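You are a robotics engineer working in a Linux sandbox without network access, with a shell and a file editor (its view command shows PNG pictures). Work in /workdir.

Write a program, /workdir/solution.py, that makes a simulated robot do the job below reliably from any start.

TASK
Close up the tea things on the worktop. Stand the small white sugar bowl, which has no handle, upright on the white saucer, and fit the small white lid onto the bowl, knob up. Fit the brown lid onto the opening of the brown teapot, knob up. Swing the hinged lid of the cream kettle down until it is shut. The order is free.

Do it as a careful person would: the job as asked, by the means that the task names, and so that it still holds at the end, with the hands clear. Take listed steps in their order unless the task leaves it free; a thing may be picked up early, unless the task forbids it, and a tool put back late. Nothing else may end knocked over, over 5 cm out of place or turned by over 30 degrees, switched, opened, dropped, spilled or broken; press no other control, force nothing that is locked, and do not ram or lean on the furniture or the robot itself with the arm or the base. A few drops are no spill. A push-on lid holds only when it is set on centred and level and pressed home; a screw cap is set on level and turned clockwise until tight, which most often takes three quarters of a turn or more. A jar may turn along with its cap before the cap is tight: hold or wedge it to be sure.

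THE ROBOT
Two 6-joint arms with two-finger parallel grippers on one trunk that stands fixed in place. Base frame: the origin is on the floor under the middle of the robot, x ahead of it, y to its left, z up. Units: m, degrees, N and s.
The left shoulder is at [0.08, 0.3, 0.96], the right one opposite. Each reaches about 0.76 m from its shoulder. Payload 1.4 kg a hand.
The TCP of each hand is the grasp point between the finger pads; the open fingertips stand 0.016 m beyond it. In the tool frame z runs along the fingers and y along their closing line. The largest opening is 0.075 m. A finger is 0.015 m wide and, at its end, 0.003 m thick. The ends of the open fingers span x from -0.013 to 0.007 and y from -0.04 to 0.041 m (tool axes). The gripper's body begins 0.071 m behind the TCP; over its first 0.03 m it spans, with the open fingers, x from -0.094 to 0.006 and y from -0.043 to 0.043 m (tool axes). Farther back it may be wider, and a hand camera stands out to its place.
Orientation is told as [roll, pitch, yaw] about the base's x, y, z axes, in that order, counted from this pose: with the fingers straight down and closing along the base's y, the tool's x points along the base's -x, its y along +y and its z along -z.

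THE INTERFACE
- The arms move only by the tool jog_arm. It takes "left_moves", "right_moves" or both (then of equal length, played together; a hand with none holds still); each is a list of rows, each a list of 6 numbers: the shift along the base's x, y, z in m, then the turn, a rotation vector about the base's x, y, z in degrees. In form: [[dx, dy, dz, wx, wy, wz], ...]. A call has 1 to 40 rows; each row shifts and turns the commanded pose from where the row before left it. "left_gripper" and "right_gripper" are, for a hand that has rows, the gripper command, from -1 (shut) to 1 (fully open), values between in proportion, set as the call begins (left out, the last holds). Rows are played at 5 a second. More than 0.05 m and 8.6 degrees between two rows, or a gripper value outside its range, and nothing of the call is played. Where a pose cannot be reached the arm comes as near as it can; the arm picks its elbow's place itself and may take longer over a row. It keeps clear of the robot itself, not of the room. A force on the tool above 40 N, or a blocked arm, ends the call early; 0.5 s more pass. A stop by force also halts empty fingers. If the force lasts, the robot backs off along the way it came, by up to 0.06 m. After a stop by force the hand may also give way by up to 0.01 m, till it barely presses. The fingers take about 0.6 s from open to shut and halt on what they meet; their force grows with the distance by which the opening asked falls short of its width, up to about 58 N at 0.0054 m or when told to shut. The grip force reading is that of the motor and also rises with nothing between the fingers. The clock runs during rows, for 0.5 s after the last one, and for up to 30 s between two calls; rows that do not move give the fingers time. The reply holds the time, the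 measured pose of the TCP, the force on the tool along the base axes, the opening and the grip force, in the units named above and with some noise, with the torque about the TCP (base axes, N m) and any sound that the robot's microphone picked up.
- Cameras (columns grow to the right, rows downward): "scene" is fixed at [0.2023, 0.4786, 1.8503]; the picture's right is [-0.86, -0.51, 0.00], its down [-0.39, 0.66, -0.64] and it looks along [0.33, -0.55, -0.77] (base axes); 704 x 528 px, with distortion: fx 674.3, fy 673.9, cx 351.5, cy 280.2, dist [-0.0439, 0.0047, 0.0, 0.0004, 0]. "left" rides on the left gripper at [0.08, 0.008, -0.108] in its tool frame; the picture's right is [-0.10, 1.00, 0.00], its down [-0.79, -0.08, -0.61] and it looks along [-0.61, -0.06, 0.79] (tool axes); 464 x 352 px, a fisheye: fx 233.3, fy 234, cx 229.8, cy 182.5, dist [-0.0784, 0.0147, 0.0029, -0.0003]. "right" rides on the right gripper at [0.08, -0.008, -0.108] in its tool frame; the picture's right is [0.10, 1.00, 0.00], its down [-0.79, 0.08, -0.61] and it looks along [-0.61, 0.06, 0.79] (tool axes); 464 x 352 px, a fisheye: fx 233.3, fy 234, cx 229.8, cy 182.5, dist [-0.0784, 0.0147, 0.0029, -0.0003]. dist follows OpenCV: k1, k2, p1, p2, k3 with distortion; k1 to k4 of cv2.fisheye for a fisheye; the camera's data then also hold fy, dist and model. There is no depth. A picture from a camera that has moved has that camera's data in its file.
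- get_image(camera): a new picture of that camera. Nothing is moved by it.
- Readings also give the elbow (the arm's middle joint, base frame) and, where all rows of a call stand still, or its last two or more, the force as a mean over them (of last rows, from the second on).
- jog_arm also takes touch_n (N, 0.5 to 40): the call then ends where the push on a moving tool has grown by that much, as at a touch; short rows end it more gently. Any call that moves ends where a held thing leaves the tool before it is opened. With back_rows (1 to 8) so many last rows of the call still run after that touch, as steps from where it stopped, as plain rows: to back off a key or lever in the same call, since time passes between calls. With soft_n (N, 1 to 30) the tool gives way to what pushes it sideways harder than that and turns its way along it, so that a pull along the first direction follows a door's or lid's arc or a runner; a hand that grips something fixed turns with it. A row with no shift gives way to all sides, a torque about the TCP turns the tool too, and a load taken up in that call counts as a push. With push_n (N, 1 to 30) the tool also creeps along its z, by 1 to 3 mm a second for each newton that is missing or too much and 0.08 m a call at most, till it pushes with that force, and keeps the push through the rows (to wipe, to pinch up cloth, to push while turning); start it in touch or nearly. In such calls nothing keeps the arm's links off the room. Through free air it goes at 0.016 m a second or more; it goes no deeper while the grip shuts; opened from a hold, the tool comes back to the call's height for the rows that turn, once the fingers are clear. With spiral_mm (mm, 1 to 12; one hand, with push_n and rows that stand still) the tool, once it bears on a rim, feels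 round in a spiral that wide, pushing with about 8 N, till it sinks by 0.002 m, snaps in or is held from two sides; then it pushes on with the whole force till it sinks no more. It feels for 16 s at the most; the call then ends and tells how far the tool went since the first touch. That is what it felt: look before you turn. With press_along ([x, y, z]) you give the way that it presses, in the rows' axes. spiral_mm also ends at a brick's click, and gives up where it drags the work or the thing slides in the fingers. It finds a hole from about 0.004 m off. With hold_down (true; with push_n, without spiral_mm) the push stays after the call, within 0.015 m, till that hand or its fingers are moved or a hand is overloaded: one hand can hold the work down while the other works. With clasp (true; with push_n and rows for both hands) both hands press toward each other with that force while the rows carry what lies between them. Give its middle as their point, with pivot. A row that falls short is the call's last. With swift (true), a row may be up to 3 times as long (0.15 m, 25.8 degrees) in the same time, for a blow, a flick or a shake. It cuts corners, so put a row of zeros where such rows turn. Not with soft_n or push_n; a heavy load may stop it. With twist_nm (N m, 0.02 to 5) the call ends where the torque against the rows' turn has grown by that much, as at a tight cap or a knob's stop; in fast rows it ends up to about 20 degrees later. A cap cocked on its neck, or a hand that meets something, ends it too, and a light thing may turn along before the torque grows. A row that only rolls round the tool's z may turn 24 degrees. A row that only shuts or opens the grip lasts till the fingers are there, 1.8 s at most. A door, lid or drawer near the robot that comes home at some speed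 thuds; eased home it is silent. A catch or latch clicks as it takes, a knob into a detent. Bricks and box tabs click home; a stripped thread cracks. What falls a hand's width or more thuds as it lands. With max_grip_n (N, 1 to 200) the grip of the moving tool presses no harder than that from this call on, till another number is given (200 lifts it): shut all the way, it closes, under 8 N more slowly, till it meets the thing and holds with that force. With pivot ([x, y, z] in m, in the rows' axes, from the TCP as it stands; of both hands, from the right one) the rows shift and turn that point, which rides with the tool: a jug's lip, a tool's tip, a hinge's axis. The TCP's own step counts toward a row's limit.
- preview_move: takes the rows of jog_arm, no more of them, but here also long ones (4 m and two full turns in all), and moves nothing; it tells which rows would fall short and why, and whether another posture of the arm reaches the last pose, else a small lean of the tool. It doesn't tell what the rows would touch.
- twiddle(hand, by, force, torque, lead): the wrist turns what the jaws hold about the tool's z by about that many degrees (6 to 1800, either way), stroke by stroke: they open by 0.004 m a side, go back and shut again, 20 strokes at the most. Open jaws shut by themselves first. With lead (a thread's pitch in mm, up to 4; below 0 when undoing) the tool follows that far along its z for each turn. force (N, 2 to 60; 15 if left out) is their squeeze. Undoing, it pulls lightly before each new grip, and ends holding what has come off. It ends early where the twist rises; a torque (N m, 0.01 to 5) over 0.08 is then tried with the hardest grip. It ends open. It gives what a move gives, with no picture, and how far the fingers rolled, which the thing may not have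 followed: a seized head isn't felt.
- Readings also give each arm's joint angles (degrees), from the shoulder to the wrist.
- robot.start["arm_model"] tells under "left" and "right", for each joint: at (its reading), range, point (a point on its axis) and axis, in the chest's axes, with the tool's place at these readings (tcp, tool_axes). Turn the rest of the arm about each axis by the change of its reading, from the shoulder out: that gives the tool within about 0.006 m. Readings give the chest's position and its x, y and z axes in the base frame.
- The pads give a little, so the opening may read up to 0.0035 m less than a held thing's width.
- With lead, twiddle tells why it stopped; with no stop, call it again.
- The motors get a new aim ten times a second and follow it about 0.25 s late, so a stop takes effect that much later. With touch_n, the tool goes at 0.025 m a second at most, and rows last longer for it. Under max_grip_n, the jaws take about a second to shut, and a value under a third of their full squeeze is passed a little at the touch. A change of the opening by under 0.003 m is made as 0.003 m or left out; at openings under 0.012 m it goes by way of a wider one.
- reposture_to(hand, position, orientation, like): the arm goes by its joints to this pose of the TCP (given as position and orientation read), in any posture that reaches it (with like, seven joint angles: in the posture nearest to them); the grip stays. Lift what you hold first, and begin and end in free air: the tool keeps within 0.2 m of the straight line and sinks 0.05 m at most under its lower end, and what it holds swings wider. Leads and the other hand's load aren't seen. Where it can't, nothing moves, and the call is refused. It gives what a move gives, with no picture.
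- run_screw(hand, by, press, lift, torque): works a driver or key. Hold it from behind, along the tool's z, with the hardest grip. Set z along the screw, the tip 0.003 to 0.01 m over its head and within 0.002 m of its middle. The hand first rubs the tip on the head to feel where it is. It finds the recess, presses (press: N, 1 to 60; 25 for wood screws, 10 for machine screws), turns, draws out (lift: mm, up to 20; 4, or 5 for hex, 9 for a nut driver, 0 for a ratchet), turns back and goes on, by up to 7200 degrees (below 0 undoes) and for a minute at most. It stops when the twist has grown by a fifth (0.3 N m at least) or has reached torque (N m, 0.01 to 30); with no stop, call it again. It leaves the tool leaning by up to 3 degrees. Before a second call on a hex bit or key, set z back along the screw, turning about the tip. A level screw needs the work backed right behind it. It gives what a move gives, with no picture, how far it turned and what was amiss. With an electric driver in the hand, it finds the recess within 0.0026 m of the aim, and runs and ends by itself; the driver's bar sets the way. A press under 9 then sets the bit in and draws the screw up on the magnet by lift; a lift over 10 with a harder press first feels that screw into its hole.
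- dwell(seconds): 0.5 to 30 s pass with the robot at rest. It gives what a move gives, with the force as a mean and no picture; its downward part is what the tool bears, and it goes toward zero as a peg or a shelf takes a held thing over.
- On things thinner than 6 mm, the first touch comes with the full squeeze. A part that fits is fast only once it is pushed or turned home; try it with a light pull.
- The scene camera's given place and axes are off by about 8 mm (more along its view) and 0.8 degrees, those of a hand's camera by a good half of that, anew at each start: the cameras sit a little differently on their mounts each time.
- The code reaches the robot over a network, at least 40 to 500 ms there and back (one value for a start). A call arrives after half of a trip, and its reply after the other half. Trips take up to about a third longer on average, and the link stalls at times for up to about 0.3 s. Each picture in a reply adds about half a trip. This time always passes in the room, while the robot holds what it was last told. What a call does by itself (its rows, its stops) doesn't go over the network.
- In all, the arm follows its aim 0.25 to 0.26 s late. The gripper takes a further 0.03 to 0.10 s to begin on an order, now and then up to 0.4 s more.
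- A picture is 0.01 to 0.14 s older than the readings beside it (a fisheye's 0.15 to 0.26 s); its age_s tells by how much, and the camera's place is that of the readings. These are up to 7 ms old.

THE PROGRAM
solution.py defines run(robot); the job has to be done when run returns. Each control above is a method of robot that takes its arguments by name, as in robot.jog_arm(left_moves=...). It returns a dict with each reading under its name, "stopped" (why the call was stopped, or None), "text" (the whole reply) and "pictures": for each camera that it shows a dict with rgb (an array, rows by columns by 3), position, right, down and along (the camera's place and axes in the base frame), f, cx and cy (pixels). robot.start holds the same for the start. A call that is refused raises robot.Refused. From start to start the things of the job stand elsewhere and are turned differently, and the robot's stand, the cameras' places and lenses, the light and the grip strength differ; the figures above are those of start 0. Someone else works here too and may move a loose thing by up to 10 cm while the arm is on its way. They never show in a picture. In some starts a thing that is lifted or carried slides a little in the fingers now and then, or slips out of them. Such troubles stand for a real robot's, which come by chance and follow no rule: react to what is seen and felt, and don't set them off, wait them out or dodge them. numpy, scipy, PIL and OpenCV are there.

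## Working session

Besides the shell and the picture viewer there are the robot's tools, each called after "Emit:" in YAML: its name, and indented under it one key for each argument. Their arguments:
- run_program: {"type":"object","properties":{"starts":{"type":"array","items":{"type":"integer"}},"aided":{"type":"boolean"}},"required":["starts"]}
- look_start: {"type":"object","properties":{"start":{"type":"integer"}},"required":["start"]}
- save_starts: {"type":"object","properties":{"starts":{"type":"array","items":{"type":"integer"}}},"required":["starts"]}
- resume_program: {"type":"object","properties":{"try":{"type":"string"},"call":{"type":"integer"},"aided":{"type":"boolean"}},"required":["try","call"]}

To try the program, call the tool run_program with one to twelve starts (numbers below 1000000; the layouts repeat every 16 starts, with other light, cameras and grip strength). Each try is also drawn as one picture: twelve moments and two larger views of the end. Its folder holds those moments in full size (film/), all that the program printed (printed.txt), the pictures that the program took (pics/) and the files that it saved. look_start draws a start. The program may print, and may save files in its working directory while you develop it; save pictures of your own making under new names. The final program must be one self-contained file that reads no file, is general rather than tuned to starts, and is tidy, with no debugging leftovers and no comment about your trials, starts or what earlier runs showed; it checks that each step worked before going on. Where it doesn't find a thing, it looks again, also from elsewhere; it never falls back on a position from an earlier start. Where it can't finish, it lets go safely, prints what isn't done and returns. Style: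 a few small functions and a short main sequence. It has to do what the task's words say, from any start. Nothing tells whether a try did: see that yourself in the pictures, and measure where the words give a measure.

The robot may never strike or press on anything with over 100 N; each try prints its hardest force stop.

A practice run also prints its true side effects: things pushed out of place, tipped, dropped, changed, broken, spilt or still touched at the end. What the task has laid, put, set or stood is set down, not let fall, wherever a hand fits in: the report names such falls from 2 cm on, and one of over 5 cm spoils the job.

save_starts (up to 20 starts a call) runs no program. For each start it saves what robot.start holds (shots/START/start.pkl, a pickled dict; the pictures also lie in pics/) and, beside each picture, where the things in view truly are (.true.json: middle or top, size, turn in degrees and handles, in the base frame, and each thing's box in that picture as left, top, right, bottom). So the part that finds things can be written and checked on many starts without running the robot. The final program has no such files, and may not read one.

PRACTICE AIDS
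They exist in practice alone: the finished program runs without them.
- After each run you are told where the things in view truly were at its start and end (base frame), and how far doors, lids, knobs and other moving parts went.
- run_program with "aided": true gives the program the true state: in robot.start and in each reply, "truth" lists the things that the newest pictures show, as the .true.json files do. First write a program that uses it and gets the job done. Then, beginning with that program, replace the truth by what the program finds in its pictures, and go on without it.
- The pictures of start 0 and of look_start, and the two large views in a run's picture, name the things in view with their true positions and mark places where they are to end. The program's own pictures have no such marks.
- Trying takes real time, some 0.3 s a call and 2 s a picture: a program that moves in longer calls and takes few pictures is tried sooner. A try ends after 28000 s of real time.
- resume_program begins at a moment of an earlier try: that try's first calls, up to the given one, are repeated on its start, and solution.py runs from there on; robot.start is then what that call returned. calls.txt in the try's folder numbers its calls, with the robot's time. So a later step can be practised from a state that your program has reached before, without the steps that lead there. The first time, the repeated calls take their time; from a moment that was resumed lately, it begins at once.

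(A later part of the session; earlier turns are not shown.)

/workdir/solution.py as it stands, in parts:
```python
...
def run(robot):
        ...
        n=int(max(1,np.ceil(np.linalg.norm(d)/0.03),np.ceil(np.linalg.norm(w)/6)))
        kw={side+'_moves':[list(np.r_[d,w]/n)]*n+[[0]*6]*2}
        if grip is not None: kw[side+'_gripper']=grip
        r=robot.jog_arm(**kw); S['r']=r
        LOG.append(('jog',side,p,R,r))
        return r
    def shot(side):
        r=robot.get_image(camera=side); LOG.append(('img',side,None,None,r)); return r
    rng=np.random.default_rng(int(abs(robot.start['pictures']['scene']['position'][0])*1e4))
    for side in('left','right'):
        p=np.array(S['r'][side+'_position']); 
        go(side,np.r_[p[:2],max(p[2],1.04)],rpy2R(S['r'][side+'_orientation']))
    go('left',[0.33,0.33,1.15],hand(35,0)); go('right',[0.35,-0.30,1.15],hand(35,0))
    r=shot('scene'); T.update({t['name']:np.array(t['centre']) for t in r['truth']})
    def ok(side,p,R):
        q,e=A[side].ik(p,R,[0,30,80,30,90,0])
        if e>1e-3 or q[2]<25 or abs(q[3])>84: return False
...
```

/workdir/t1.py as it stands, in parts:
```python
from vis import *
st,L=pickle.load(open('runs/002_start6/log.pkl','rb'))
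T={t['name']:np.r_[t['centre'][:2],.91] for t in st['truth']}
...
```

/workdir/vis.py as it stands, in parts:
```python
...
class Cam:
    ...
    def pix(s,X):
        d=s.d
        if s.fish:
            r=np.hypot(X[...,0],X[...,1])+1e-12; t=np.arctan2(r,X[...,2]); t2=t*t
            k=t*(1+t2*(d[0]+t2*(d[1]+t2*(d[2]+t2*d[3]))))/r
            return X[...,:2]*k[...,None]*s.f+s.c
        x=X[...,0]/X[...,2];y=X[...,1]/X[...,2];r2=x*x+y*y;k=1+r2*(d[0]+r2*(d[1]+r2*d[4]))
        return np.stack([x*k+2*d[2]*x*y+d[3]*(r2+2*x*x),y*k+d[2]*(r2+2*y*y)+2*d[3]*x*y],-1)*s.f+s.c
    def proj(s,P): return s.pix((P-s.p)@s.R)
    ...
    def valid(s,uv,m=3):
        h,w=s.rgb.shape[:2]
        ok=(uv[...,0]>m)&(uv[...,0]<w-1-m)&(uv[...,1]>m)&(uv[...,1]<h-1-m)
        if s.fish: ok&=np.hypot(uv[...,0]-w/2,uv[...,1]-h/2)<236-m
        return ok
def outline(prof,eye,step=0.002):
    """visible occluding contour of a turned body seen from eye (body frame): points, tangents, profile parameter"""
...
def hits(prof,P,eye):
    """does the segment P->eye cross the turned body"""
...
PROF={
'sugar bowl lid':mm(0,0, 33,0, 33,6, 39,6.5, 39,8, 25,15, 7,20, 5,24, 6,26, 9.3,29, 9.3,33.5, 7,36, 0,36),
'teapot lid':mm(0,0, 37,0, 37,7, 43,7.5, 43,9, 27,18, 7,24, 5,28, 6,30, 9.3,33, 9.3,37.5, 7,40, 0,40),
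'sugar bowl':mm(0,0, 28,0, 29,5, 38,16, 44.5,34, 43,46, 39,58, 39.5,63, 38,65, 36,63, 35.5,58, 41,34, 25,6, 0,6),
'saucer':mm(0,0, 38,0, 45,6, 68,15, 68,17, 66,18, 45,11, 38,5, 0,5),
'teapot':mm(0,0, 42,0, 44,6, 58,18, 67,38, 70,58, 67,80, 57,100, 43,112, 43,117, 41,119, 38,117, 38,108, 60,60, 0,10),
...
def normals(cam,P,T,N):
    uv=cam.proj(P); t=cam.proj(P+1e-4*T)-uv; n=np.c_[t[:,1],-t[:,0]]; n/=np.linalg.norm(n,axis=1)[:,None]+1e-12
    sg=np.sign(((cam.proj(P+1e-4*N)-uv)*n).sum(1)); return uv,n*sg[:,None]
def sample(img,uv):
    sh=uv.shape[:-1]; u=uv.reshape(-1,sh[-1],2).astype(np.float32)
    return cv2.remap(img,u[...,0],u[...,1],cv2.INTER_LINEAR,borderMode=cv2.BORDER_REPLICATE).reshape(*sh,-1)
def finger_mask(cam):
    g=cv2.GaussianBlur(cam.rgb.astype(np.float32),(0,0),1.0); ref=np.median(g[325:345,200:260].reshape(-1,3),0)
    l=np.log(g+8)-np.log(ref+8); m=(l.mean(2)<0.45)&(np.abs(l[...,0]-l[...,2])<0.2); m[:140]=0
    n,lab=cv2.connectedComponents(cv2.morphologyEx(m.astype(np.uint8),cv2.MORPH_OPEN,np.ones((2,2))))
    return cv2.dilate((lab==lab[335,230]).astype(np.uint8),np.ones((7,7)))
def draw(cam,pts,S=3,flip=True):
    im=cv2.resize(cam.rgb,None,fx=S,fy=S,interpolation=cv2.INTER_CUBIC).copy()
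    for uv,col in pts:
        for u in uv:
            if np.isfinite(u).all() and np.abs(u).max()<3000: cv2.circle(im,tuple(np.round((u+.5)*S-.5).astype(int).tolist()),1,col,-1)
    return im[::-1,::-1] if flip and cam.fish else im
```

Emit:
run_program:
  starts: [0,4,5,9]
  aided: true

```text
start 0: the program ran to its end; ended at 209 s after 154 calls; force stops 0; side effects: none; picture: runs/003_start0/film.png
truly, at the start (base frame, m): sugar bowl middle [0.6, 0.063, 0.942], turned -93.0 degrees; saucer middle [0.439, -0.069, 0.919], turned -172.0 degrees; sugar bowl lid middle [0.467, 0.079, 0.928], turned 0.0 degrees; teapot lid middle [0.441, -0.226, 0.93], turned 0.0 degrees; teapot middle [0.62, -0.154, 0.969], turned 90.0 degrees; kettle lid middle [0.749, 0.103, 1.166], turned to 81.8 degrees (shut 0.0, open 82.0); sponge middle [0.528, 0.19, 0.926]; top pantry counter drawer middle [0.625, -0.119, 0.778], slid to 0.0 (shut 0.0, open 0.475); second pantry counter drawer middle [0.625, -0.119, 0.634], slid to 0.0 (shut 0.0, open 0.475)
truly, at the end (base frame, m): sugar bowl middle [0.6, 0.063, 0.942], turned -93.0 degrees; saucer middle [0.439, -0.069, 0.919], turned -172.0 degrees; sugar bowl lid middle [0.467, 0.079, 0.928], turned 0.0 degrees; teapot lid middle [0.465, -0.284, 0.93], turned 0.0 degrees; teapot middle [0.62, -0.154, 0.969], turned 90.0 degrees; kettle lid middle [0.749, 0.103, 1.166], turned to 81.8 degrees (shut 0.0, open 82.0); sponge middle [0.528, 0.19, 0.926]
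truly, parts that move: kettle lid turns from 0 (shut) to 82 (open) degrees: 81.8 at the start, 81.8 to 81.8 on the way, 81.8 at the end; top pantry counter drawer slides from 0 (shut) to 475 (open) mm: 0 at the start, 0 to 0 on the way, 0 at the end; second pantry counter drawer slides from 0 (shut) to 475 (open) mm: 0 at the start, 0 to 0 on the way, 0 at the end; kettle switch turns from 0 (shut) to 14 (open) degrees: 0 at the start, 0 to 0 on the way, 0 at the end
.3 0.2] [ 0.  -0.2  0. ] [-9.8, -0.5, -5.8] 162.9
right 0 -2 [0.  0.2 0.5] [0. 0. 0.] [2.4, 1.2, 1.3] 163.9
right 0 -2 [-1.8 -0.1 -8.6] [0.  1.1 0. ] [3.9, 0.4, 2.9] 165.1
right 0 -2 [-0.8 -0.3 -0.7] [0.  0.1 0. ] [9.8, 0.9, 4.1] 166.2
right 0 0 [0.  0.3 0. ] [0. 0. 0.] [6.9, -0.2, 2.1] 167.3
right 0 0 [0. 0. 0.] [0.  0.1 0. ] [6.0, 1.4, 2.8] 168.3
right 0 5 [ 1.7 -0.6  7.2] [ 0.  -1.1 -0.1] [-6.1, -0.8, -3.5] 169.4
right 0 -5 [-2.   0.  -9.9] [0.  1.3 0.1] [8.0, -0.1, 3.7] 170.4
right 0 1 [ 0.   0.3 -0.4] [0. 0. 0.] [-0.5, 0.9, -1.9] 171.6
right 0 1 [0.  0.  0.1] [0. 0. 0.] [0.6, -0.3, -0.5] 172.6
right 0 -1 [0.  0.  0.1] [0. 0. 0.] [0.7, 0.7, -0.7] 173.7
right 0 -1 [-0.1  0.   0.5] [0. 0. 0.] [4.5, 1.5, 2.0] 174.8
right 1 2 [-0.2  1.1  0.3] [ 0.  -0.1  0.1] [4.2, -0.1, 1.5] 175.8
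right 1 2 [-0.3  1.5  0.3] [0.1 0.  0. ] [2.4, -0.6, 0.2] 177.0
right 1 2 [-0.2  2.3 -0.1] [0. 0. 0.] [1.6, -0.1, 0.1] 178.1
right 1 -2 [ 0.2 -1.3  0.2] [ 0.   0.  -0.1] [3.2, 0.6, 1.0] 179.2
right 1 -2 [-0.1 -0.9  0.4] [ 0.   0.  -0.1] [5.5, 1.5, 3.0] 180.2
right 1 -2 [ 0.  -0.8 -0.2] [0. 0. 0.] [5.4, 0.4, 1.9] 181.3
right 1 0 [0. 0. 0.] [0. 0. 0.] [4.5, 1.5, 3.0] 182.4
right 1 0 [0. 0. 0.] [0. 0. 0.] [4.4, 0.4, 2.1] 183.5
right 1 5 [-0.2  2.1 -0.1] [0.  0.  0.1] [3.2, 0.5, 1.5] 184.6
right 1 -5 [ 0.2 -2.4  0.2] [ 0.1 -0.1 -0.2] [4.8, 2.5, 2.7] 185.8
right 1 1 [0. 0. 0.] [0. 0. 0.] [6.3, 1.9, 2.7] 186.9
right 1 1 [-0.4  0.9  0.3] [0.  0.  0.1] [4.1, 1.0, 1.4] 187.9
right 1 -1 [ 0.2 -0.5  0. ] [ 0.   0.  -0.1] [4.6, 0.5, 1.1] 189.0
right 1 -1 [ 0.  -0.4  0. ] [0. 0. 0.] [4.1, 0.7, 1.0] 190.1
right 2 2 [ 0.4 -0.4  1.9] [ 0.  -0.2  0. ] [-3.6, 0.2, -4.5] 191.2
right 2 2 [-0.1 -0.1  4.1] [ 0.  -0.3 -0.1] [-4.0, -0.5, -4.0] 192.3
right 2 2 [-0.7  0.1  2.1] [0.  0.  0.1] [-7.6, -0.6, -5.5] 193.3
right 2 -2 [-0.3 -0.5  0. ] [ 0.   0.1 -0.1] [-5.0, -1.4, -4.1] 194.5
right 2 -2 [ 0.  -0.4  0.6] [ 0.  -0.1  0. ] [7.4, 1.7, 3.2] 195.7
right 2 -2 [ 0.1  0.6 -4.8] [0.  0.4 0. ] [5.0, 0.4, 2.6] 196.8
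right 2 0 [-0.1 -0.1 -1.1] [0.  0.1 0. ] [4.9, 1.5, 3.8] 197.9
right 2 0 [ 0.  -0.1  0. ] [0. 0. 0.] [4.2, 1.2, 2.2] 199.0
right 2 5 [0.  0.1 6.5] [ 0.  -0.5  0. ] [-2.9, -0.9, -2.2] 200.1
right 2 -5 [ 0.3  0.  -6.6] [0.  0.5 0. ] [1.4, 1.2, -0.1] 201.2
right 2 1 [-0.1  0.1  0.2] [0. 0. 0.] [1.5, -0.2, 0.7] 202.3
right 2 1 [ 0.2 -0.5 -0.3] [0. 0. 0.] [-6.6, -0.2, -5.9] 203.4
right 2 -1 [-0.1  0.5  0.4] [ 0.  -0.1  0. ] [1.8, 1.4, 0.0] 204.5
right 2 -1 [0. 0. 0.] [0. 0. 0.] [4.1, 0.4, 1.7] 205.6

start 4: the program ran to its end; ended at 171 s after 148 calls; force stops 0; side effects: none; picture: runs/003_start4/film.png
truly, at the start (base frame, m): sugar bowl middle [0.56, 0.038, 0.942], turned -84.0 degrees; saucer middle [0.394, -0.146, 0.919], turned -150.0 degrees; sugar bowl lid middle [0.365, 0.173, 0.928], turned 99.0 degrees; teapot lid middle [0.449, -0.37, 0.93], turned -126.0 degrees; teapot middle [0.686, -0.235, 0.969], turned 75.0 degrees; kettle lid middle [0.699, 0.103, 1.166], turned to 81.8 degrees (shut 0.0, open 82.0); sponge middle [0.478, 0.19, 0.926]; top pantry counter drawer middle [0.575, -0.119, 0.778], slid to 0.0 (shut 0.0, open 0.475); mug middle [0.85, -0.182, 0.957], turned 90.0 degrees; kettle middle [0.7, 0.081, 1.008], turned 90.0 degrees; second pantry counter drawer middle [0.575, -0.119, 0.634], slid to 0.0 (shut 0.0, open 0.475)
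truly, at the end (base frame, m): sugar bowl middle [0.56, 0.038, 0.942], turned -84.0 degrees; saucer middle [0.394, -0.146, 0.919], turned -150.0 degrees; sugar bowl lid middle [0.365, 0.173, 0.928], turned 99.0 degrees; teapot lid middle [0.449, -0.37, 0.93], turned -126.0 degrees; teapot middle [0.686, -0.235, 0.969], turned 75.0 degrees; kettle lid middle [0.699, 0.103, 1.166], turned to 81.8 degrees (shut 0.0, open 82.0); sponge middle [0.478, 0.19, 0.926]
truly, parts that move: kettle lid turns from 0 (shut) to 82 (open) degrees: 81.8 at the start, 81.8 to 81.8 on the way, 81.8 at the end; top pantry counter drawer slides from 0 (shut) to 475 (open) mm: 0 at the start, 0 to 0 on the way, 0 at the end; second pantry counter drawer slides from 0 (shut) to 475 (open) mm: 0 at the start, 0 to 0 on the way, 0 at the end; kettle switch turns from 0 (shut) to 14 (open) degrees: 0 at the start, 0 to 0 on the way, 0 at the end
0.1] [-5.8, -0.1, -3.9] 131.7
right 0 -2 [-0.1  0.  -0.2] [0. 0. 0.] [6.1, 1.2, 4.9] 132.6
right 0 -2 [-1.3 -0.4 -5.4] [0.  0.8 0. ] [4.3, 1.9, 2.2] 133.5
right 0 -2 [-1.3  0.2 -3.8] [-0.1  0.6  0. ] [8.1, 0.2, 5.3] 134.4
right 0 0 [ 0.1 -0.1 -0.2] [0. 0. 0.] [5.2, 0.5, 2.9] 135.3
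right 0 0 [0. 0. 0.] [0. 0. 0.] [6.7, 0.4, 3.6] 136.2
right 0 5 [2.1 0.2 9.2] [ 0.1 -1.3  0. ] [-0.7, -0.8, 0.0] 137.1
right 0 -5 [ -2.2  -0.6 -10.2] [-0.1  1.3  0. ] [8.6, 1.4, 3.3] 138.0
right 0 1 [ 0.   0.3 -0.3] [0.  0.1 0. ] [3.0, 0.7, 0.2] 139.0
right 0 1 [ 0.3 -0.2 -0.2] [0.1 0.  0. ] [-6.2, -0.4, -5.2] 139.9
right 0 -1 [-0.2  0.   0.5] [-0.1 -0.1  0. ] [1.0, -0.1, -0.5] 140.8
right 0 -1 [0.1 0.3 0.3] [0. 0. 0.] [4.6, 0.2, 1.4] 141.7
right 1 2 [-0.2  0.8  0. ] [0.  0.  0.1] [6.2, -0.6, 3.1] 142.6
right 1 2 [0.1 0.9 0. ] [0. 0. 0.] [5.0, 0.1, 3.2] 143.5
right 1 2 [-0.3  1.3 -0.2] [-0.1  0.  -0.1] [-0.6, -0.9, -3.0] 144.4
right 1 -2 [-0.1 -0.5  0.2] [0.1 0.  0. ] [3.0, 0.8, 0.9] 145.3
right 1 -2 [ 0.1 -1.4  0.2] [ 0.   0.  -0.1] [2.9, 0.4, 0.3] 146.2
right 1 -2 [-0.1 -0.8  0.6] [ 0.  -0.1 -0.1] [5.0, 1.2, 3.1] 147.2
right 1 0 [ 0.  -0.1 -0.1] [0. 0. 0.] [5.4, 1.3, 1.5] 148.1
right 1 0 [-0.1  0.   0. ] [0. 0. 0.] [5.8, 1.0, 3.7] 148.9
right 1 5 [-0.5  2.2  0.1] [-0.1  0.   0.2] [3.9, 0.2, 0.7] 149.8
right 1 -5 [ 0.2 -2.4 -0.2] [ 0.1  0.  -0.2] [6.3, 1.2, 3.2] 150.8
right 1 1 [-0.1  0.1  0. ] [0. 0. 0.] [4.1, 1.5, 2.2] 151.7
right 1 1 [-0.1  0.9  0.1] [0.  0.  0.1] [4.4, 0.6, 1.8] 152.6
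right 1 -1 [ 0.4 -1.   0.2] [ 0.   0.  -0.1] [3.2, -0.3, 1.2] 153.5
right 1 -1 [ 0.  -0.3  0. ] [0. 0. 0.] [2.6, 1.7, 0.8] 154.4
right 2 2 [ 0.  -0.2  0. ] [ 0.   0.  -0.1] [0.4, 1.1, -2.1] 155.3
right 2 2 [-0.1  0.5  4.2] [ 0.  -0.4  0.1] [-4.3, -1.0, -4.7] 156.2
right 2 2 [-0.1 -0.4  4.8] [ 0.  -0.3 -0.1] [-5.8, -0.5, -4.5] 157.1
right 2 -2 [0.  0.2 0.3] [ 0.  -0.1  0. ] [3.7, 0.3, 3.0] 158.0
right 2 -2 [ 0.2 -0.4 -1.5] [0.  0.1 0. ] [3.8, 1.1, 1.7] 158.9
right 2 -2 [ 0.   0.  -3.5] [0.  0.3 0. ] [2.4, 1.4, 3.3] 159.8
right 2 0 [0. 0. 0.] [0.  0.1 0. ] [3.7, 1.4, 2.1] 160.8
right 2 0 [0. 0. 0.] [0. 0. 0.] [3.6, 0.9, 2.6] 161.8
right 2 5 [-0.8 -0.1  0.6] [0. 0. 0.] [-5.3, 0.2, -4.6] 162.8
right 2 -5 [ 1.1 -0.3 -1.2] [ 0.  -0.1  0. ] [5.0, 0.8, 2.6] 163.7
right 2 1 [ 0.   0.  -0.1] [0. 0. 0.] [5.4, 0.2, 2.1] 164.6
right 2 1 [-0.1  0.  -0.1] [0. 0. 0.] [0.4, 0.4, -1.4] 165.5
right 2 -1 [0.  0.  0.2] [0. 0. 0.] [5.2, 0.8, 3.0] 166.4
right 2 -1 [-0.4  0.  -0.5] [0.  0.1 0. ] [7.5, 1.8, 3.9] 167.3

start 5: the program ran to its end; ended at 151 s after 156 calls; force stops 0; side effects: none; picture: runs/003_start5/film.png
truly, at the start (base frame, m): sugar bowl middle [0.55, -0.02, 0.942], turned 90.0 degrees; saucer middle [0.405, -0.185, 0.919], turned 12.0 degrees; sugar bowl lid middle [0.43, -0.03, 0.928], turned 90.0 degrees; teapot lid middle [0.429, -0.471, 0.93], turned 132.0 degrees; teapot middle [0.657, -0.306, 0.969], turned 139.0 degrees; kettle lid middle [0.699, 0.003, 1.166], turned to 81.8 degrees (shut 0.0, open 82.0); sponge middle [0.478, 0.09, 0.926]
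truly, at the end (base frame, m): sugar bowl middle [0.55, -0.02, 0.942], turned 90.0 degrees; saucer middle [0.405, -0.185, 0.919], turned 12.0 degrees; sugar bowl lid middle [0.375, -0.021, 0.928], turned 90.0 degrees; teapot lid middle [0.429, -0.471, 0.93], turned 132.0 degrees; teapot middle [0.657, -0.306, 0.969], turned 139.0 degrees; kettle lid middle [0.699, 0.003, 1.166], turned to 81.8 degrees (shut 0.0, open 82.0); sponge middle [0.478, 0.09, 0.926]; top pantry counter drawer middle [0.575, -0.219, 0.778], slid to 0.0 (shut 0.0, open 0.475)
truly, parts that move: kettle lid turns from 0 (shut) to 82 (open) degrees: 81.8 at the start, 81.8 to 81.8 on the way, 81.8 at the end; top pantry counter drawer slides from 0 (shut) to 475 (open) mm: 0 at the start, 0 to 0 on the way, 0 at the end; kettle switch turns from 0 (shut) to 14 (open) degrees: 0 at the start, 0 to 0 on the way, 0 at the end; second pantry counter drawer slides from 0 (shut) to 475 (open) mm: 0 at the start, 0 to 0 on the way, 0 at the end
 -2 [-0.1  0.2  0.2] [0. 0. 0.] [-1.8, 0.1, -1.4] 119.4
right 0 -2 [-0.6 -0.2 -1.9] [0.  0.3 0.1] [3.0, 0.3, 2.0] 120.1
right 0 -2 [-1.4  0.2 -3.8] [0.  0.5 0. ] [6.1, 0.2, 3.4] 120.8
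right 0 0 [ 0.   0.  -0.1] [0. 0. 0.] [4.3, 1.4, 1.2] 121.6
right 0 0 [0. 0. 0.] [0. 0. 0.] [5.6, 1.0, 2.4] 122.3
right 0 5 [ 1.5 -0.4  6.6] [ 0.1 -0.7 -0.1] [-6.0, -0.7, -3.9] 123.1
right 0 -5 [-1.9  0.6 -8.1] [-0.1  1.   0.1] [10.8, 1.2, 5.3] 123.8
right 0 1 [-0.1 -0.8 -0.6] [0. 0. 0.] [4.5, 1.1, 2.2] 124.6
right 0 1 [ 0.1 -0.2 -0.1] [0.  0.1 0. ] [-0.6, -0.3, -0.6] 125.3
right 0 -1 [-0.1 -0.1  0.2] [ 0.  -0.1 -0.1] [8.4, 2.1, 5.8] 126.1
right 0 -1 [-1.   0.  -1.7] [0.  0.2 0. ] [5.2, 0.5, 3.1] 126.8
right 1 2 [-0.2  1.5 -0.2] [0.  0.  0.2] [5.8, 1.3, 2.4] 127.6
right 1 2 [ 0.2  1.1 -0.1] [0.  0.1 0. ] [-4.4, -1.1, -4.0] 128.3
right 1 2 [-0.3  0.9  0.3] [ 0.2 -0.1 -0.1] [3.9, -1.0, 1.0] 129.1
right 1 -2 [ 0.  -0.5 -0.1] [0. 0. 0.] [-1.5, -0.2, -2.4] 129.8
right 1 -2 [ 0.  -1.2  0.4] [ 0.   0.  -0.1] [1.4, 0.9, -0.4] 130.6
right 1 -2 [ 0.4 -1.2  0.4] [ 0.  -0.1 -0.2] [5.4, 1.2, 1.8] 131.3
right 1 0 [ 0.1  0.  -0.1] [0.  0.1 0. ] [2.8, 0.2, 0.6] 132.1
right 1 0 [ 0.  -0.1  0. ] [0. 0. 0.] [2.1, 1.1, 1.3] 132.8
right 1 5 [-0.6  2.4  0.1] [0.  0.  0.2] [-0.8, -0.3, -0.7] 133.5
right 1 -5 [ 0.3 -2.6 -0.5] [ 0.1  0.  -0.2] [-2.6, 0.4, -3.0] 134.3
right 1 1 [-0.1  0.4  0.3] [ 0.  -0.1  0. ] [2.6, 0.5, 1.2] 135.0
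right 1 1 [-0.1  0.8  0.1] [0. 0. 0.] [3.6, -0.9, 0.9] 135.8
right 1 -1 [0. 0. 0.] [0.  0.  0.1] [2.8, 1.0, 0.8] 136.5
right 1 -1 [ 0.4 -0.7  0.4] [ 0.   0.  -0.1] [5.0, 0.9, 1.9] 137.3
right 2 2 [-0.1 -0.1  0. ] [0.  0.1 0. ] [-1.5, 0.5, -3.0] 138.0
right 2 2 [-0.3 -0.1  3.2] [ 0.  -0.3  0. ] [-3.3, 0.2, -4.4] 138.8
right 2 2 [0.  0.3 5.2] [ 0.  -0.3  0. ] [-8.3, -1.1, -6.0] 139.5
right 2 -2 [ 0.1 -0.3  0.7] [ 0.1 -0.1 -0.1] [4.7, 0.1, 4.4] 140.3
right 2 -2 [-0.4  0.2 -3.4] [-0.1  0.3  0.1] [3.9, 0.9, 2.1] 141.1
right 2 -2 [-0.1 -0.3 -4.7] [0.  0.3 0. ] [6.3, 1.3, 2.4] 141.8
right 2 0 [ 0.   0.  -0.1] [0.  0.1 0. ] [5.7, 0.4, 2.9] 142.5
right 2 0 [-0.1  0.   0. ] [0. 0. 0.] [5.1, 0.8, 3.1] 143.3
right 2 5 [ 0.1 -0.6  6.8] [ 0.1 -0.5 -0.1] [-3.0, 0.7, -3.1] 144.0
right 2 -5 [ 0.3  0.1 -6.6] [-0.1  0.4  0. ] [1.5, 1.2, 0.4] 144.8
right 2 1 [ 0.  -0.1 -0.2] [0. 0. 0.] [-5.7, -0.1, -4.5] 145.5
right 2 1 [0.  0.2 0.3] [0. 0. 0.] [-1.8, -0.3, -1.1] 146.3
right 2 -1 [-0.1  0.   0.2] [0. 0. 0.] [5.3, 1.3, 2.8] 147.0
right 2 -1 [ 0.1  0.3 -0.2] [0.  0.  0.1] [3.7, 1.1, 2.2] 147.8

start 9: the program ran to its end; ended at 153 s after 154 calls; force stops 0; side effects: none; picture: runs/003_start9/film.png
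truly, at the start (base frame, m): sugar bowl middle [0.557, 0.001, 0.942], turned -88.0 degrees; saucer middle [0.402, -0.112, 0.919], turned -11.0 degrees; sugar bowl lid middle [0.43, 0.02, 0.928], turned 90.0 degrees; teapot lid middle [0.413, -0.332, 0.93], turned 119.0 degrees; teapot middle [0.633, -0.236, 0.969], turned 109.0 degrees; kettle lid middle [0.699, 0.053, 1.166], turned to 81.8 degrees (shut 0.0, open 82.0); top pantry counter drawer middle [0.575, -0.169, 0.778], slid to 0.0 (shut 0.0, open 0.475); mug middle [0.85, -0.232, 0.957], turned 90.0 degrees; kettle middle [0.7, 0.031, 1.008], turned 90.0 degrees; sponge middle [0.478, 0.14, 0.926]; second pantry counter drawer middle [0.575, -0.169, 0.634], slid to 0.0 (shut 0.0, open 0.475)
truly, at the end (base frame, m): sugar bowl middle [0.512, -0.058, 0.942], turned -88.0 degrees; saucer middle [0.402, -0.112, 0.919], turned -11.0 degrees; sugar bowl lid middle [0.43, 0.02, 0.928], turned 90.0 degrees; teapot lid middle [0.413, -0.332, 0.93], turned 119.0 degrees; teapot middle [0.633, -0.236, 0.969], turned 109.0 degrees; kettle lid middle [0.699, 0.053, 1.166], turned to 81.8 degrees (shut 0.0, open 82.0); sponge middle [0.478, 0.14, 0.926]
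truly, parts that move: kettle lid turns from 0 (shut) to 82 (open) degrees: 81.8 at the start, 81.8 to 81.8 on the way, 81.8 at the end; top pantry counter drawer slides from 0 (shut) to 475 (open) mm: 0 at the start, 0 to 0 on the way, 0 at the end; second pantry counter drawer slides from 0 (shut) to 475 (open) mm: 0 at the start, 0 to 0 on the way, 0 at the end; kettle switch turns from 0 (shut) to 14 (open) degrees: 0 at the start, 0 to 0 on the way, 0 at the end
0.  -0.4 -0.1] [-5.0, -0.8, -3.2] 119.6
right 0 -2 [-0.2  0.1  0.1] [0. 0. 0.] [-0.4, 0.3, 0.0] 120.4
right 0 -2 [-1.6  0.5 -4.4] [0.  0.5 0.1] [6.6, 1.4, 3.8] 121.1
right 0 -2 [-1.3  0.4 -3.6] [0.  0.6 0.1] [8.3, 0.9, 4.6] 121.9
right 0 0 [ 0.1 -0.7 -0.2] [ 0.   0.  -0.1] [4.4, 0.9, 2.2] 122.7
right 0 0 [0. 0. 0.] [0. 0. 0.] [5.6, -0.1, 2.8] 123.5
right 0 5 [ 1.3 -0.4  3.9] [ 0.  -0.5  0. ] [-4.5, -1.0, -2.9] 124.3
right 0 -5 [-0.8 -0.6 -2.9] [0.  0.3 0. ] [10.4, 2.0, 5.2] 125.0
right 0 1 [ 0.   0.5 -0.4] [0. 0. 0.] [4.0, -0.4, 2.2] 125.8
right 0 1 [0.1 0.  0.1] [-0.1  0.1  0. ] [1.1, 1.0, 0.7] 126.6
right 0 -1 [-0.1 -0.3  0.1] [ 0.1 -0.1  0. ] [4.1, 0.5, 0.6] 127.4
right 0 -1 [-0.7  0.1 -1.2] [-0.1  0.2  0. ] [5.6, 1.5, 3.0] 128.2
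right 1 2 [-0.1  1.6 -0.1] [0.  0.  0.1] [3.6, 0.5, 1.8] 128.9
right 1 2 [-0.1  1.1 -0.1] [0.  0.  0.1] [-3.1, -1.1, -3.7] 129.7
right 1 2 [-0.6  2.8  0.6] [-0.1  0.   0.3] [0.9, -0.2, -0.7] 130.5
right 1 -2 [ 0.1 -0.9 -0.2] [0.1 0.  0. ] [1.8, 0.5, 0.5] 131.3
right 1 -2 [ 0.3 -1.4  0.1] [ 0.   0.  -0.2] [0.5, 0.7, -0.5] 132.1
right 1 -2 [ 0.2 -2.   0. ] [ 0.   0.  -0.1] [2.1, 0.9, 1.2] 132.8
right 1 0 [0. 0. 0.] [0. 0. 0.] [2.1, 0.8, 0.7] 133.6
right 1 0 [0. 0. 0.] [0. 0. 0.] [1.5, 1.6, 0.4] 134.4
right 1 5 [-0.2  2.4  0.4] [-0.1 -0.1  0.2] [1.3, 0.2, 0.0] 135.2
right 1 -5 [ 0.4 -2.1  0. ] [ 0.1  0.  -0.2] [2.6, 0.1, 2.3] 136.0
right 1 1 [-0.1  0.2  0. ] [0. 0. 0.] [4.3, 0.4, 1.8] 136.8
right 1 1 [0.1 0.3 0. ] [0.  0.  0.1] [0.6, -0.1, -0.6] 137.5
right 1 -1 [-0.1 -0.3  0. ] [ 0.   0.  -0.1] [2.8, 0.9, 2.0] 138.3
right 1 -1 [ 0.  -0.3  0. ] [0. 0. 0.] [3.5, 1.1, 1.5] 139.1
right 2 2 [ 0.  -0.2  0. ] [0.  0.1 0. ] [-1.0, 0.1, -2.5] 139.9
right 2 2 [0.  0.  3.1] [ 0.  -0.3  0. ] [-1.7, 0.1, -2.5] 140.7
right 2 2 [-0.2  0.   4.7] [ 0.  -0.3  0. ] [-3.0, 0.1, -3.0] 141.4
right 2 -2 [-0.1  0.   0.2] [0. 0. 0.] [5.8, 1.1, 4.2] 142.2
right 2 -2 [-0.2 -0.4 -2.7] [0.  0.3 0. ] [7.2, 0.5, 5.1] 143.0
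right 2 -2 [-0.2 -0.3 -5.5] [0.  0.4 0. ] [4.9, 0.7, 3.1] 143.8
right 2 0 [0. 0. 0.] [0. 0. 0.] [4.6, 0.8, 2.7] 144.6
right 2 0 [0. 0. 0.] [0. 0. 0.] [4.8, 1.7, 2.5] 145.3
right 2 5 [-0.4  0.4  4. ] [ 0.  -0.2  0. ] [-1.3, -0.1, -2.7] 146.1
right 2 -5 [ 1.  -0.1 -0.7] [ 0.  -0.3  0. ] [3.9, 0.8, 2.9] 146.9
right 2 1 [-0.2  0.5 -1. ] [0.  0.2 0. ] [4.6, 1.0, 3.0] 147.7
right 2 1 [ 0.1 -0.5  0.1] [0. 0. 0.] [1.3, 0.7, 0.3] 148.5
right 2 -1 [0. 0. 0.] [0. 0. 0.] [3.3, 1.9, 0.7] 149.2
right 2 -1 [-0.2 -0.2 -0.8] [0. 0. 0.] [5.0, 1.0, 2.3] 150.0
```

```bash
cd /workdir
cat > fit1.py <<'EOF'
from vis import *
import glob,sys
np.set_printoptions(precision=1,suppress=True,linewidth=170)
def load(run):
    st,L=pickle.load(open(run+'/log.pkl','rb')); T={t['name']:t for t in st['truth']}; out=[]; last=st
    for l in L:
        T=dict(T); T.update({t['name']:t for t in l[4].get('truth',[])})
        if l[0]=='jog': last=l[4]
        elif l[1]!='scene':
            c=Cam(l[4]['pictures'][l[1]]); c.side=l[1]; c.r=last; c.run=run; c.st=st
            c.T={k:np.r_[T[k]['centre'][:2],.91] for k in PROF if k in T and k!='kettle'}
            c.T['kettle']=np.r_[T['kettle lid']['pivot'][:2],.91]-[0,.052,0]; c.tp=T['teapot']['yaw']
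            c.mask=finger_mask(c); out.append(c)
    return out
def points(c,prof,step=0.002):
    o=[]
    for k in c.T:
        P,T,N,S=outline(prof[k],c.p-c.T[k],max(step*.5,np.linalg.norm(c.p-c.T[k])*0.008)); Pl=P.copy(); P=P+c.T[k]
        uv,n=normals(c,P,T,N); ok=c.valid(uv,5)&(((P-c.p)@c.R)[:,2]>0)
        ok[ok]&=c.mask[uv[ok,1].astype(int),uv[ok,0].astype(int)]==0
        for j in c.T:
            if j!=k: ok&=~hits(prof[j],P-c.T[j],c.p-c.T[j])
        o.append((k,P[ok],Pl[ok],uv[ok],n[ok],S[ok]))
    return o
def edges(c,uv,n,w,sig):
    s=np.arange(-w-1,w+1.01,.5); t=np.c_[-n[:,1],n[:,0]]
    v=sum(sample(c.img,uv[:,None]+s[None,:,None]*n[:,None]+a*t[:,None]) for a in(-1,0,1))/3
    g=(v[:,2:]-v[:,:-2]); lum=g.mean(2,keepdims=True); g=np.sqrt((lum[...,0])**2+9*((g-lum)**2).sum(2)); s=s[1:-1]
    pk=(g[:,1:-1]>=g[:,2:])&(g[:,1:-1]>=g[:,:-2]); sc=np.minimum(g[:,1:-1],.25)*pk*np.exp(-.5*(s[1:-1]/sig)**2)
    i=sc.argmax(1)+1; r=np.arange(len(i)); a,b,d=g[r,i-1],g[r,i],g[r,i+1]
    return s[i]+.5*np.clip(.5*(a-d)/(a-2*b+d-1e-9),-1,1), np.clip((b-.02)/.08,0,1)*(sc.max(1)>0)
def jac(c,P,n):
    uv=c.proj(P); return np.stack([((c.proj(P+1e-5*e)-uv)*n).sum(1)/1e-5 for e in np.eye(3)],1)
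def coarse(c):
    o=points(c,PROF); P=np.vstack([x[1] for x in o]); n=np.vstack([x[4] for x in o])
    gx=cv2.Sobel(cv2.GaussianBlur(c.img,(0,0),1.2),-1,1,0)/8; gy=cv2.Sobel(cv2.GaussianBlur(c.img,(0,0),1.2),-1,0,1)/8
    X=(P-c.p)@c.R; best=(0,None); a=np.arange(-7,7.1,.7)
    for rz in np.arange(-6,6.1,1.5):
        W=np.array([(x,y,rz) for x in a for y in a]); Rm=Rot.from_rotvec(W,degrees=True).as_matrix()
        uv=c.pix(np.einsum('pi,kij->kpj',X,Rm)); g=sample(gx,uv)*n[:,:1]+sample(gy,uv)*n[:,1:]
        sc=(np.minimum(np.linalg.norm(g,axis=2),.1)*c.valid(uv,6)).sum(1); i=sc.argmax()
        if sc[i]>best[0]: best=(sc[i],Rm[i])
    c.R=c.R@best[1]
def refine(c,prof,ws=(6,5,4,3,2,2)):
    for w in ws:
        o=points(c,prof); P=np.vstack([x[1] for x in o]); uv=np.vstack([x[3] for x in o]); n=np.vstack([x[4] for x in o])
        d,q=edges(c,uv,n,w,w*.7); G=jac(c,P,n); J=np.c_[-G,-np.cross(P-c.p,G)]; x=np.zeros(6)
        for it in range(4):
            W=q/(1+((d-J@x)/(w/4))**2); x=np.linalg.solve(J.T@(W[:,None]*J)+np.diag([1e4]*3+[1e2]*3),J.T@(W*d))
        c.p=c.p+x[:3]; c.R=Rot.from_rotvec(x[3:]).as_matrix()@c.R
    c.fit=(np.abs(d-J@x)[q>.3]<.7).mean(); c.cov=np.linalg.inv(J.T@(W[:,None]*J))
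if __name__=='__main__':
    C=sum([load(r) for r in sorted(glob.glob('runs/00[23]_*'))],[])
    for c in C: coarse(c); refine(c,PROF)
    print(np.round([c.fit for c in C],2).tolist())
    pickle.dump(C,open('cams.pkl','wb'))
EOF
time python3 fit1.py
```

```text
[0.69, 0.68, 0.62, 0.62, 0.63, 0.51, 0.62, 0.69, 0.68, 0.57, 0.66, 0.71, 0.53, 0.51, 0.61, 0.65, 0.62, 0.61, 0.66, 0.54, 0.57, 0.62, 0.66, 0.57, 0.65, 0.57, 0.64, 0.6, 0.75, 0.72, 0.69, 0.72, 0.73, 0.53, 0.42, 0.64, 0.63, 0.67, 0.52, 0.5, 0.62, 0.46, 0.5, 0.44, 0.52, 0.55, 0.78, 0.61, 0.69, 0.61, 0.66, 0.59, 0.63, 0.68, 0.65, 0.63, 0.59, 0.6, 0.59, 0.7, 0.76, 0.8, 0.68, 0.56, 0.62, 0.66, 0.62, 0.61, 0.58, 0.64, 0.65, 0.61, 0.61, 0.67, 0.68, 0.66, 0.58, 0.63, 0.71, 0.67, 0.7, 0.63, 0.54, 0.59, 0.63, 0.64, 0.51, 0.59, 0.42, 0.66, 0.67, 0.66, 0.77, 0.69, 0.77, 0.55, 0.6, 0.59, 0.62, 0.68, 0.65, 0.65, 0.58, 0.62, 0.61, 0.58, 0.67, 0.64, 0.67, 0.66, 0.49, 0.6, 0.65, 0.59, 0.58, 0.63, 0.63, 0.68, 0.67, 0.59, 0.54, 0.6, 0.56, 0.59, 0.49, 0.63, 0.7, 0.69, 0.74, 0.62, 0.65, 0.66, 0.61, 0.64]
real	1m7.273s
user	1m7.383s
sys	0m3.144s
```

```bash
cd /workdir; cat > fit2.py <<'EOF'
from fit1 import *
import scipy.sparse as sp, scipy.sparse.linalg as sl
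C=pickle.load(open('cams.pkl','rb'))
prof={
'sugar bowl lid':mm(0,0, 33,0, 33,6, 39,6.5, 39,8, 32,12, 25,15, 16,18, 7,20, 5,24, 6,26, 8.3,27.5, 9.3,30, 9.3,33, 8,35.3, 6,36, 0,36),
'teapot lid':mm(0,0, 37,0, 37,7, 43,7.5, 43,9, 35,14, 27,18, 17,21.5, 7,24, 5,28, 6,30, 8.3,31.5, 9.3,34, 9.3,37, 8,39.3, 6,40, 0,40),
'sugar bowl':mm(0,0, 28,0, 29,5, 34,10, 38,16, 42,24, 44.5,34, 43,46, 41,53, 39,58, 39.5,63, 38,65, 36,64, 35.5,58, 41,34, 25,6, 0,6),
'saucer':mm(0,0, 38,0, 45,6, 68,15, 68,17, 66,18, 45,11, 38,5, 0,5),
'teapot':mm(0,0, 42,0, 44,6, 52,12, 58,18, 63,28, 67,38, 70,58, 69,70, 67,80, 63,90, 57,100, 50,107, 43,112, 43,117, 41,119, 38,117, 38,108, 60,60, 0,10),
'kettle':mm(0,0, 78,0, 80,18, 80,30, 77,60, 72,100, 65,150, 58,195, 55,195, 70,40, 0,40),
}
p0={k:v.copy() for k,v in prof.items()}
SZ={'sugar bowl lid':(.039,.036),'teapot lid':(.043,.04),'sugar bowl':(.0445,.065),'saucer':(.068,.018)}
off={};o=6*len(C)
for k in prof: off[k]=o;o+=prof[k].size
ko=o;o+=2
for it,w in enumerate((4,4,3,3,2,2,2,2,1.5,1.5)):
    rows=[];cols=[];vals=[];b=[];n0=0;st=[]
    def add(cs,vs,rhs,wt):
        global n0
        m=len(rhs); rows.append(np.repeat(n0+np.arange(m),cs.shape[1]));cols.append(cs.ravel());vals.append((vs*wt[:,None]).ravel());b.append(rhs*wt);n0+=m
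    for ci,c in enumerate(C):
        for k,P,Pl,uv,n,S in points(c,prof):
            if not len(P): continue
            d,q=edges(c,uv,n,w,w*.7); G=jac(c,P,n); e=Pl[:,:2]/np.linalg.norm(Pl[:,:2],axis=1)[:,None]; gr=(G[:,:2]*e).sum(1); gz=G[:,2]
            i=np.floor(S).astype(int);u=S-i;j=np.minimum(i+1,len(prof[k])-1)
            cs=np.c_[np.tile(6*ci+np.arange(6),(len(P),1)),off[k]+2*i,off[k]+2*i+1,off[k]+2*j,off[k]+2*j+1,np.full(len(P),ko),np.full(len(P),ko+1)]
            vs=np.c_[-G,-np.cross(P-c.p,G),gr*(1-u),gz*(1-u),gr*u,gz*u,G[:,:2]*(k=='kettle')]
            add(cs,vs,d,np.sqrt(q/(1+(d/(w/4))**2))); st.append(d[q>.3])
        add(6*ci+np.arange(6)[:,None],np.ones((6,1)),np.zeros(6),np.r_[[100.]*3,[10.]*3])
    for k in prof:
        m=prof[k].size; wt=np.full(m,1000.); wt[[0,1,3,m-2]]=1e6
        add(off[k]+np.arange(m)[:,None],np.ones((m,1)),(p0[k]-prof[k]).ravel(),wt)
        add(off[k]+np.arange(m)[:,None],np.ones((m,1)),np.zeros(m),np.full(m,2000.))
        add(off[k]+np.c_[np.arange(m-2),np.arange(2,m)],np.tile([1.,-1],(m-2,1)),((p0[k]-prof[k]).ravel()[:-2]-(p0[k]-prof[k]).ravel()[2:]),np.full(m-2,2000.))
        if k in SZ:
            for a in(0,1):
                i=prof[k][:,a].argmax(); add(np.array([[off[k]+2*i+a]]),np.ones((1,1)),np.array([SZ[k][a]-prof[k][i,a]]),np.array([3e4]))
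    A=sp.csr_matrix((np.concatenate(vals),(np.concatenate(rows),np.concatenate(cols))),shape=(n0,o)); b=np.concatenate(b)
    x=sl.spsolve((A.T@A+sp.eye(o)*1e-3).tocsc(),A.T@b)*1.3
    for ci,c in enumerate(C):
        c.p=c.p+x[6*ci:6*ci+3]; c.R=Rot.from_rotvec(x[6*ci+3:6*ci+6]).as_matrix()@c.R; c.T['kettle']=c.T['kettle']+np.r_[x[ko:],0]
    for k in prof: prof[k]=prof[k]+x[off[k]:off[k]+prof[k].size].reshape(-1,2)
    st=np.concatenate(st); print(w,(np.abs(st)<.5).mean(),np.median(np.abs(st)),C[0].T['kettle']*1000)
for k in prof: print(k,(prof[k]*1000).round(1).tolist())
pickle.dump((C,prof),open('cams2.pkl','wb'))
EOF
time python3 fit2.py; cat > t2.py <<'EOF'
from fit1 import *
C,prof=pickle.load(open('cams2.pkl','rb'))
out=[]
for ci,k,hw in((3,'sugar bowl lid',60),(11,'teapot lid',70),(6,'sugar bowl',70),(5,'sugar bowl',70),(13,'teapot',90),(6,'saucer',70)):
    c=C[ci]; im=draw(c,[(x[3],(0,255,0)) for x in points(c,prof)],5,False); u=((c.proj(c.T[k]+[0,0,prof[k][:,1].max()/2])+.5)*5)
    out.append(cv2.resize(cv2.getRectSubPix(im,(hw*10,hw*8),tuple(u.tolist()))[::-1,::-1],(600,480),interpolation=cv2.INTER_AREA))
cv2.imwrite('v/a.png',np.vstack([np.hstack(out[:3]),np.hstack(out[3:])])[:,:,::-1])
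EOF
python3 t2.py
```

```text
4 0.44131082848993075 0.5974323004484177 [700.9  57.  910. ]
4 0.5291626666666667 0.4631761983036995 [701.2  54.  910. ]
3 0.5857219365895459 0.4027027152478695 [701.2  51.8 910. ]
3 0.6202530299808633 0.36840910464525223 [701.   50.2 910. ]
2 0.6762815336412675 0.3267986923456192 [701.   49.8 910. ]
2 0.6918264683119787 0.3123035132884979 [701.   49.5 910. ]
2 0.6998398658742356 0.30567097663879395 [701.   49.4 910. ]
2 0.7048746652901894 0.30278433859348297 [701.   49.4 910. ]
1.5 0.7215912196508412 0.29251639544963837 [700.9  49.4 910. ]
1.5 0.7215437599081616 0.29080140590667725 [701.   49.4 910. ]
sugar bowl lid [[-0.0, 0.0], [31.5, 0.0], [32.4, 6.8], [39.0, 8.3], [39.0, 10.1], [31.9, 13.1], [24.7, 15.7], [15.5, 18.3], [6.1, 19.7], [4.7, 23.6], [6.0, 26.0], [8.2, 28.0], [9.7, 30.3], [9.5, 33.3], [8.2, 35.5], [6.2, 36.3], [0.0, 36.0]]
teapot lid [[-0.0, 0.0], [34.4, 0.0], [34.6, 5.2], [40.3, 3.6], [42.9, 8.3], [34.6, 13.1], [26.6, 17.3], [16.4, 20.5], [6.3, 23.3], [4.5, 27.6], [5.5, 30.0], [7.6, 31.7], [8.6, 34.0], [8.5, 36.8], [7.3, 39.0], [5.6, 39.5], [-0.0, 40.0]]
sugar bowl [[0.0, -0.0], [28.5, -0.0], [29.8, 4.8], [34.4, 10.3], [38.7, 16.6], [43.4, 24.8], [44.6, 34.3], [42.6, 45.4], [40.1, 52.4], [38.7, 57.6], [39.4, 63.1], [38.7, 65.3], [35.3, 65.1], [35.5, 58.8], [41.0, 34.5], [25.0, 6.3], [-0.0, 6.3]]
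saucer [[-0.0, 0.0], [36.2, 0.0], [43.9, 6.2], [67.9, 14.4], [66.0, 15.8], [60.4, 17.9], [43.1, 9.2], [37.3, 3.5], [-0.0, 3.8]]
teapot [[0.0, -0.0], [45.7, -0.0], [46.7, 5.1], [52.9, 11.3], [56.8, 18.5], [61.7, 28.7], [66.5, 38.5], [70.3, 58.0], [68.7, 69.9], [66.2, 79.9], [62.9, 90.2], [57.9, 100.6], [50.3, 106.9], [42.7, 111.2], [41.6, 115.1], [38.9, 116.1], [38.0, 114.9], [38.2, 106.8], [60.1, 59.2], [0.0, 9.4]]
kettle [[-0.0, 0.0], [77.1, 0.0], [78.6, 17.9], [78.3, 29.8], [75.0, 59.7], [70.2, 99.6], [64.6, 149.7], [58.8, 194.7], [54.7, 195.3], [69.8, 40.2], [-0.0, 40.1]]
real	0m22.603s
user	0m21.909s
sys	0m0.864s
```

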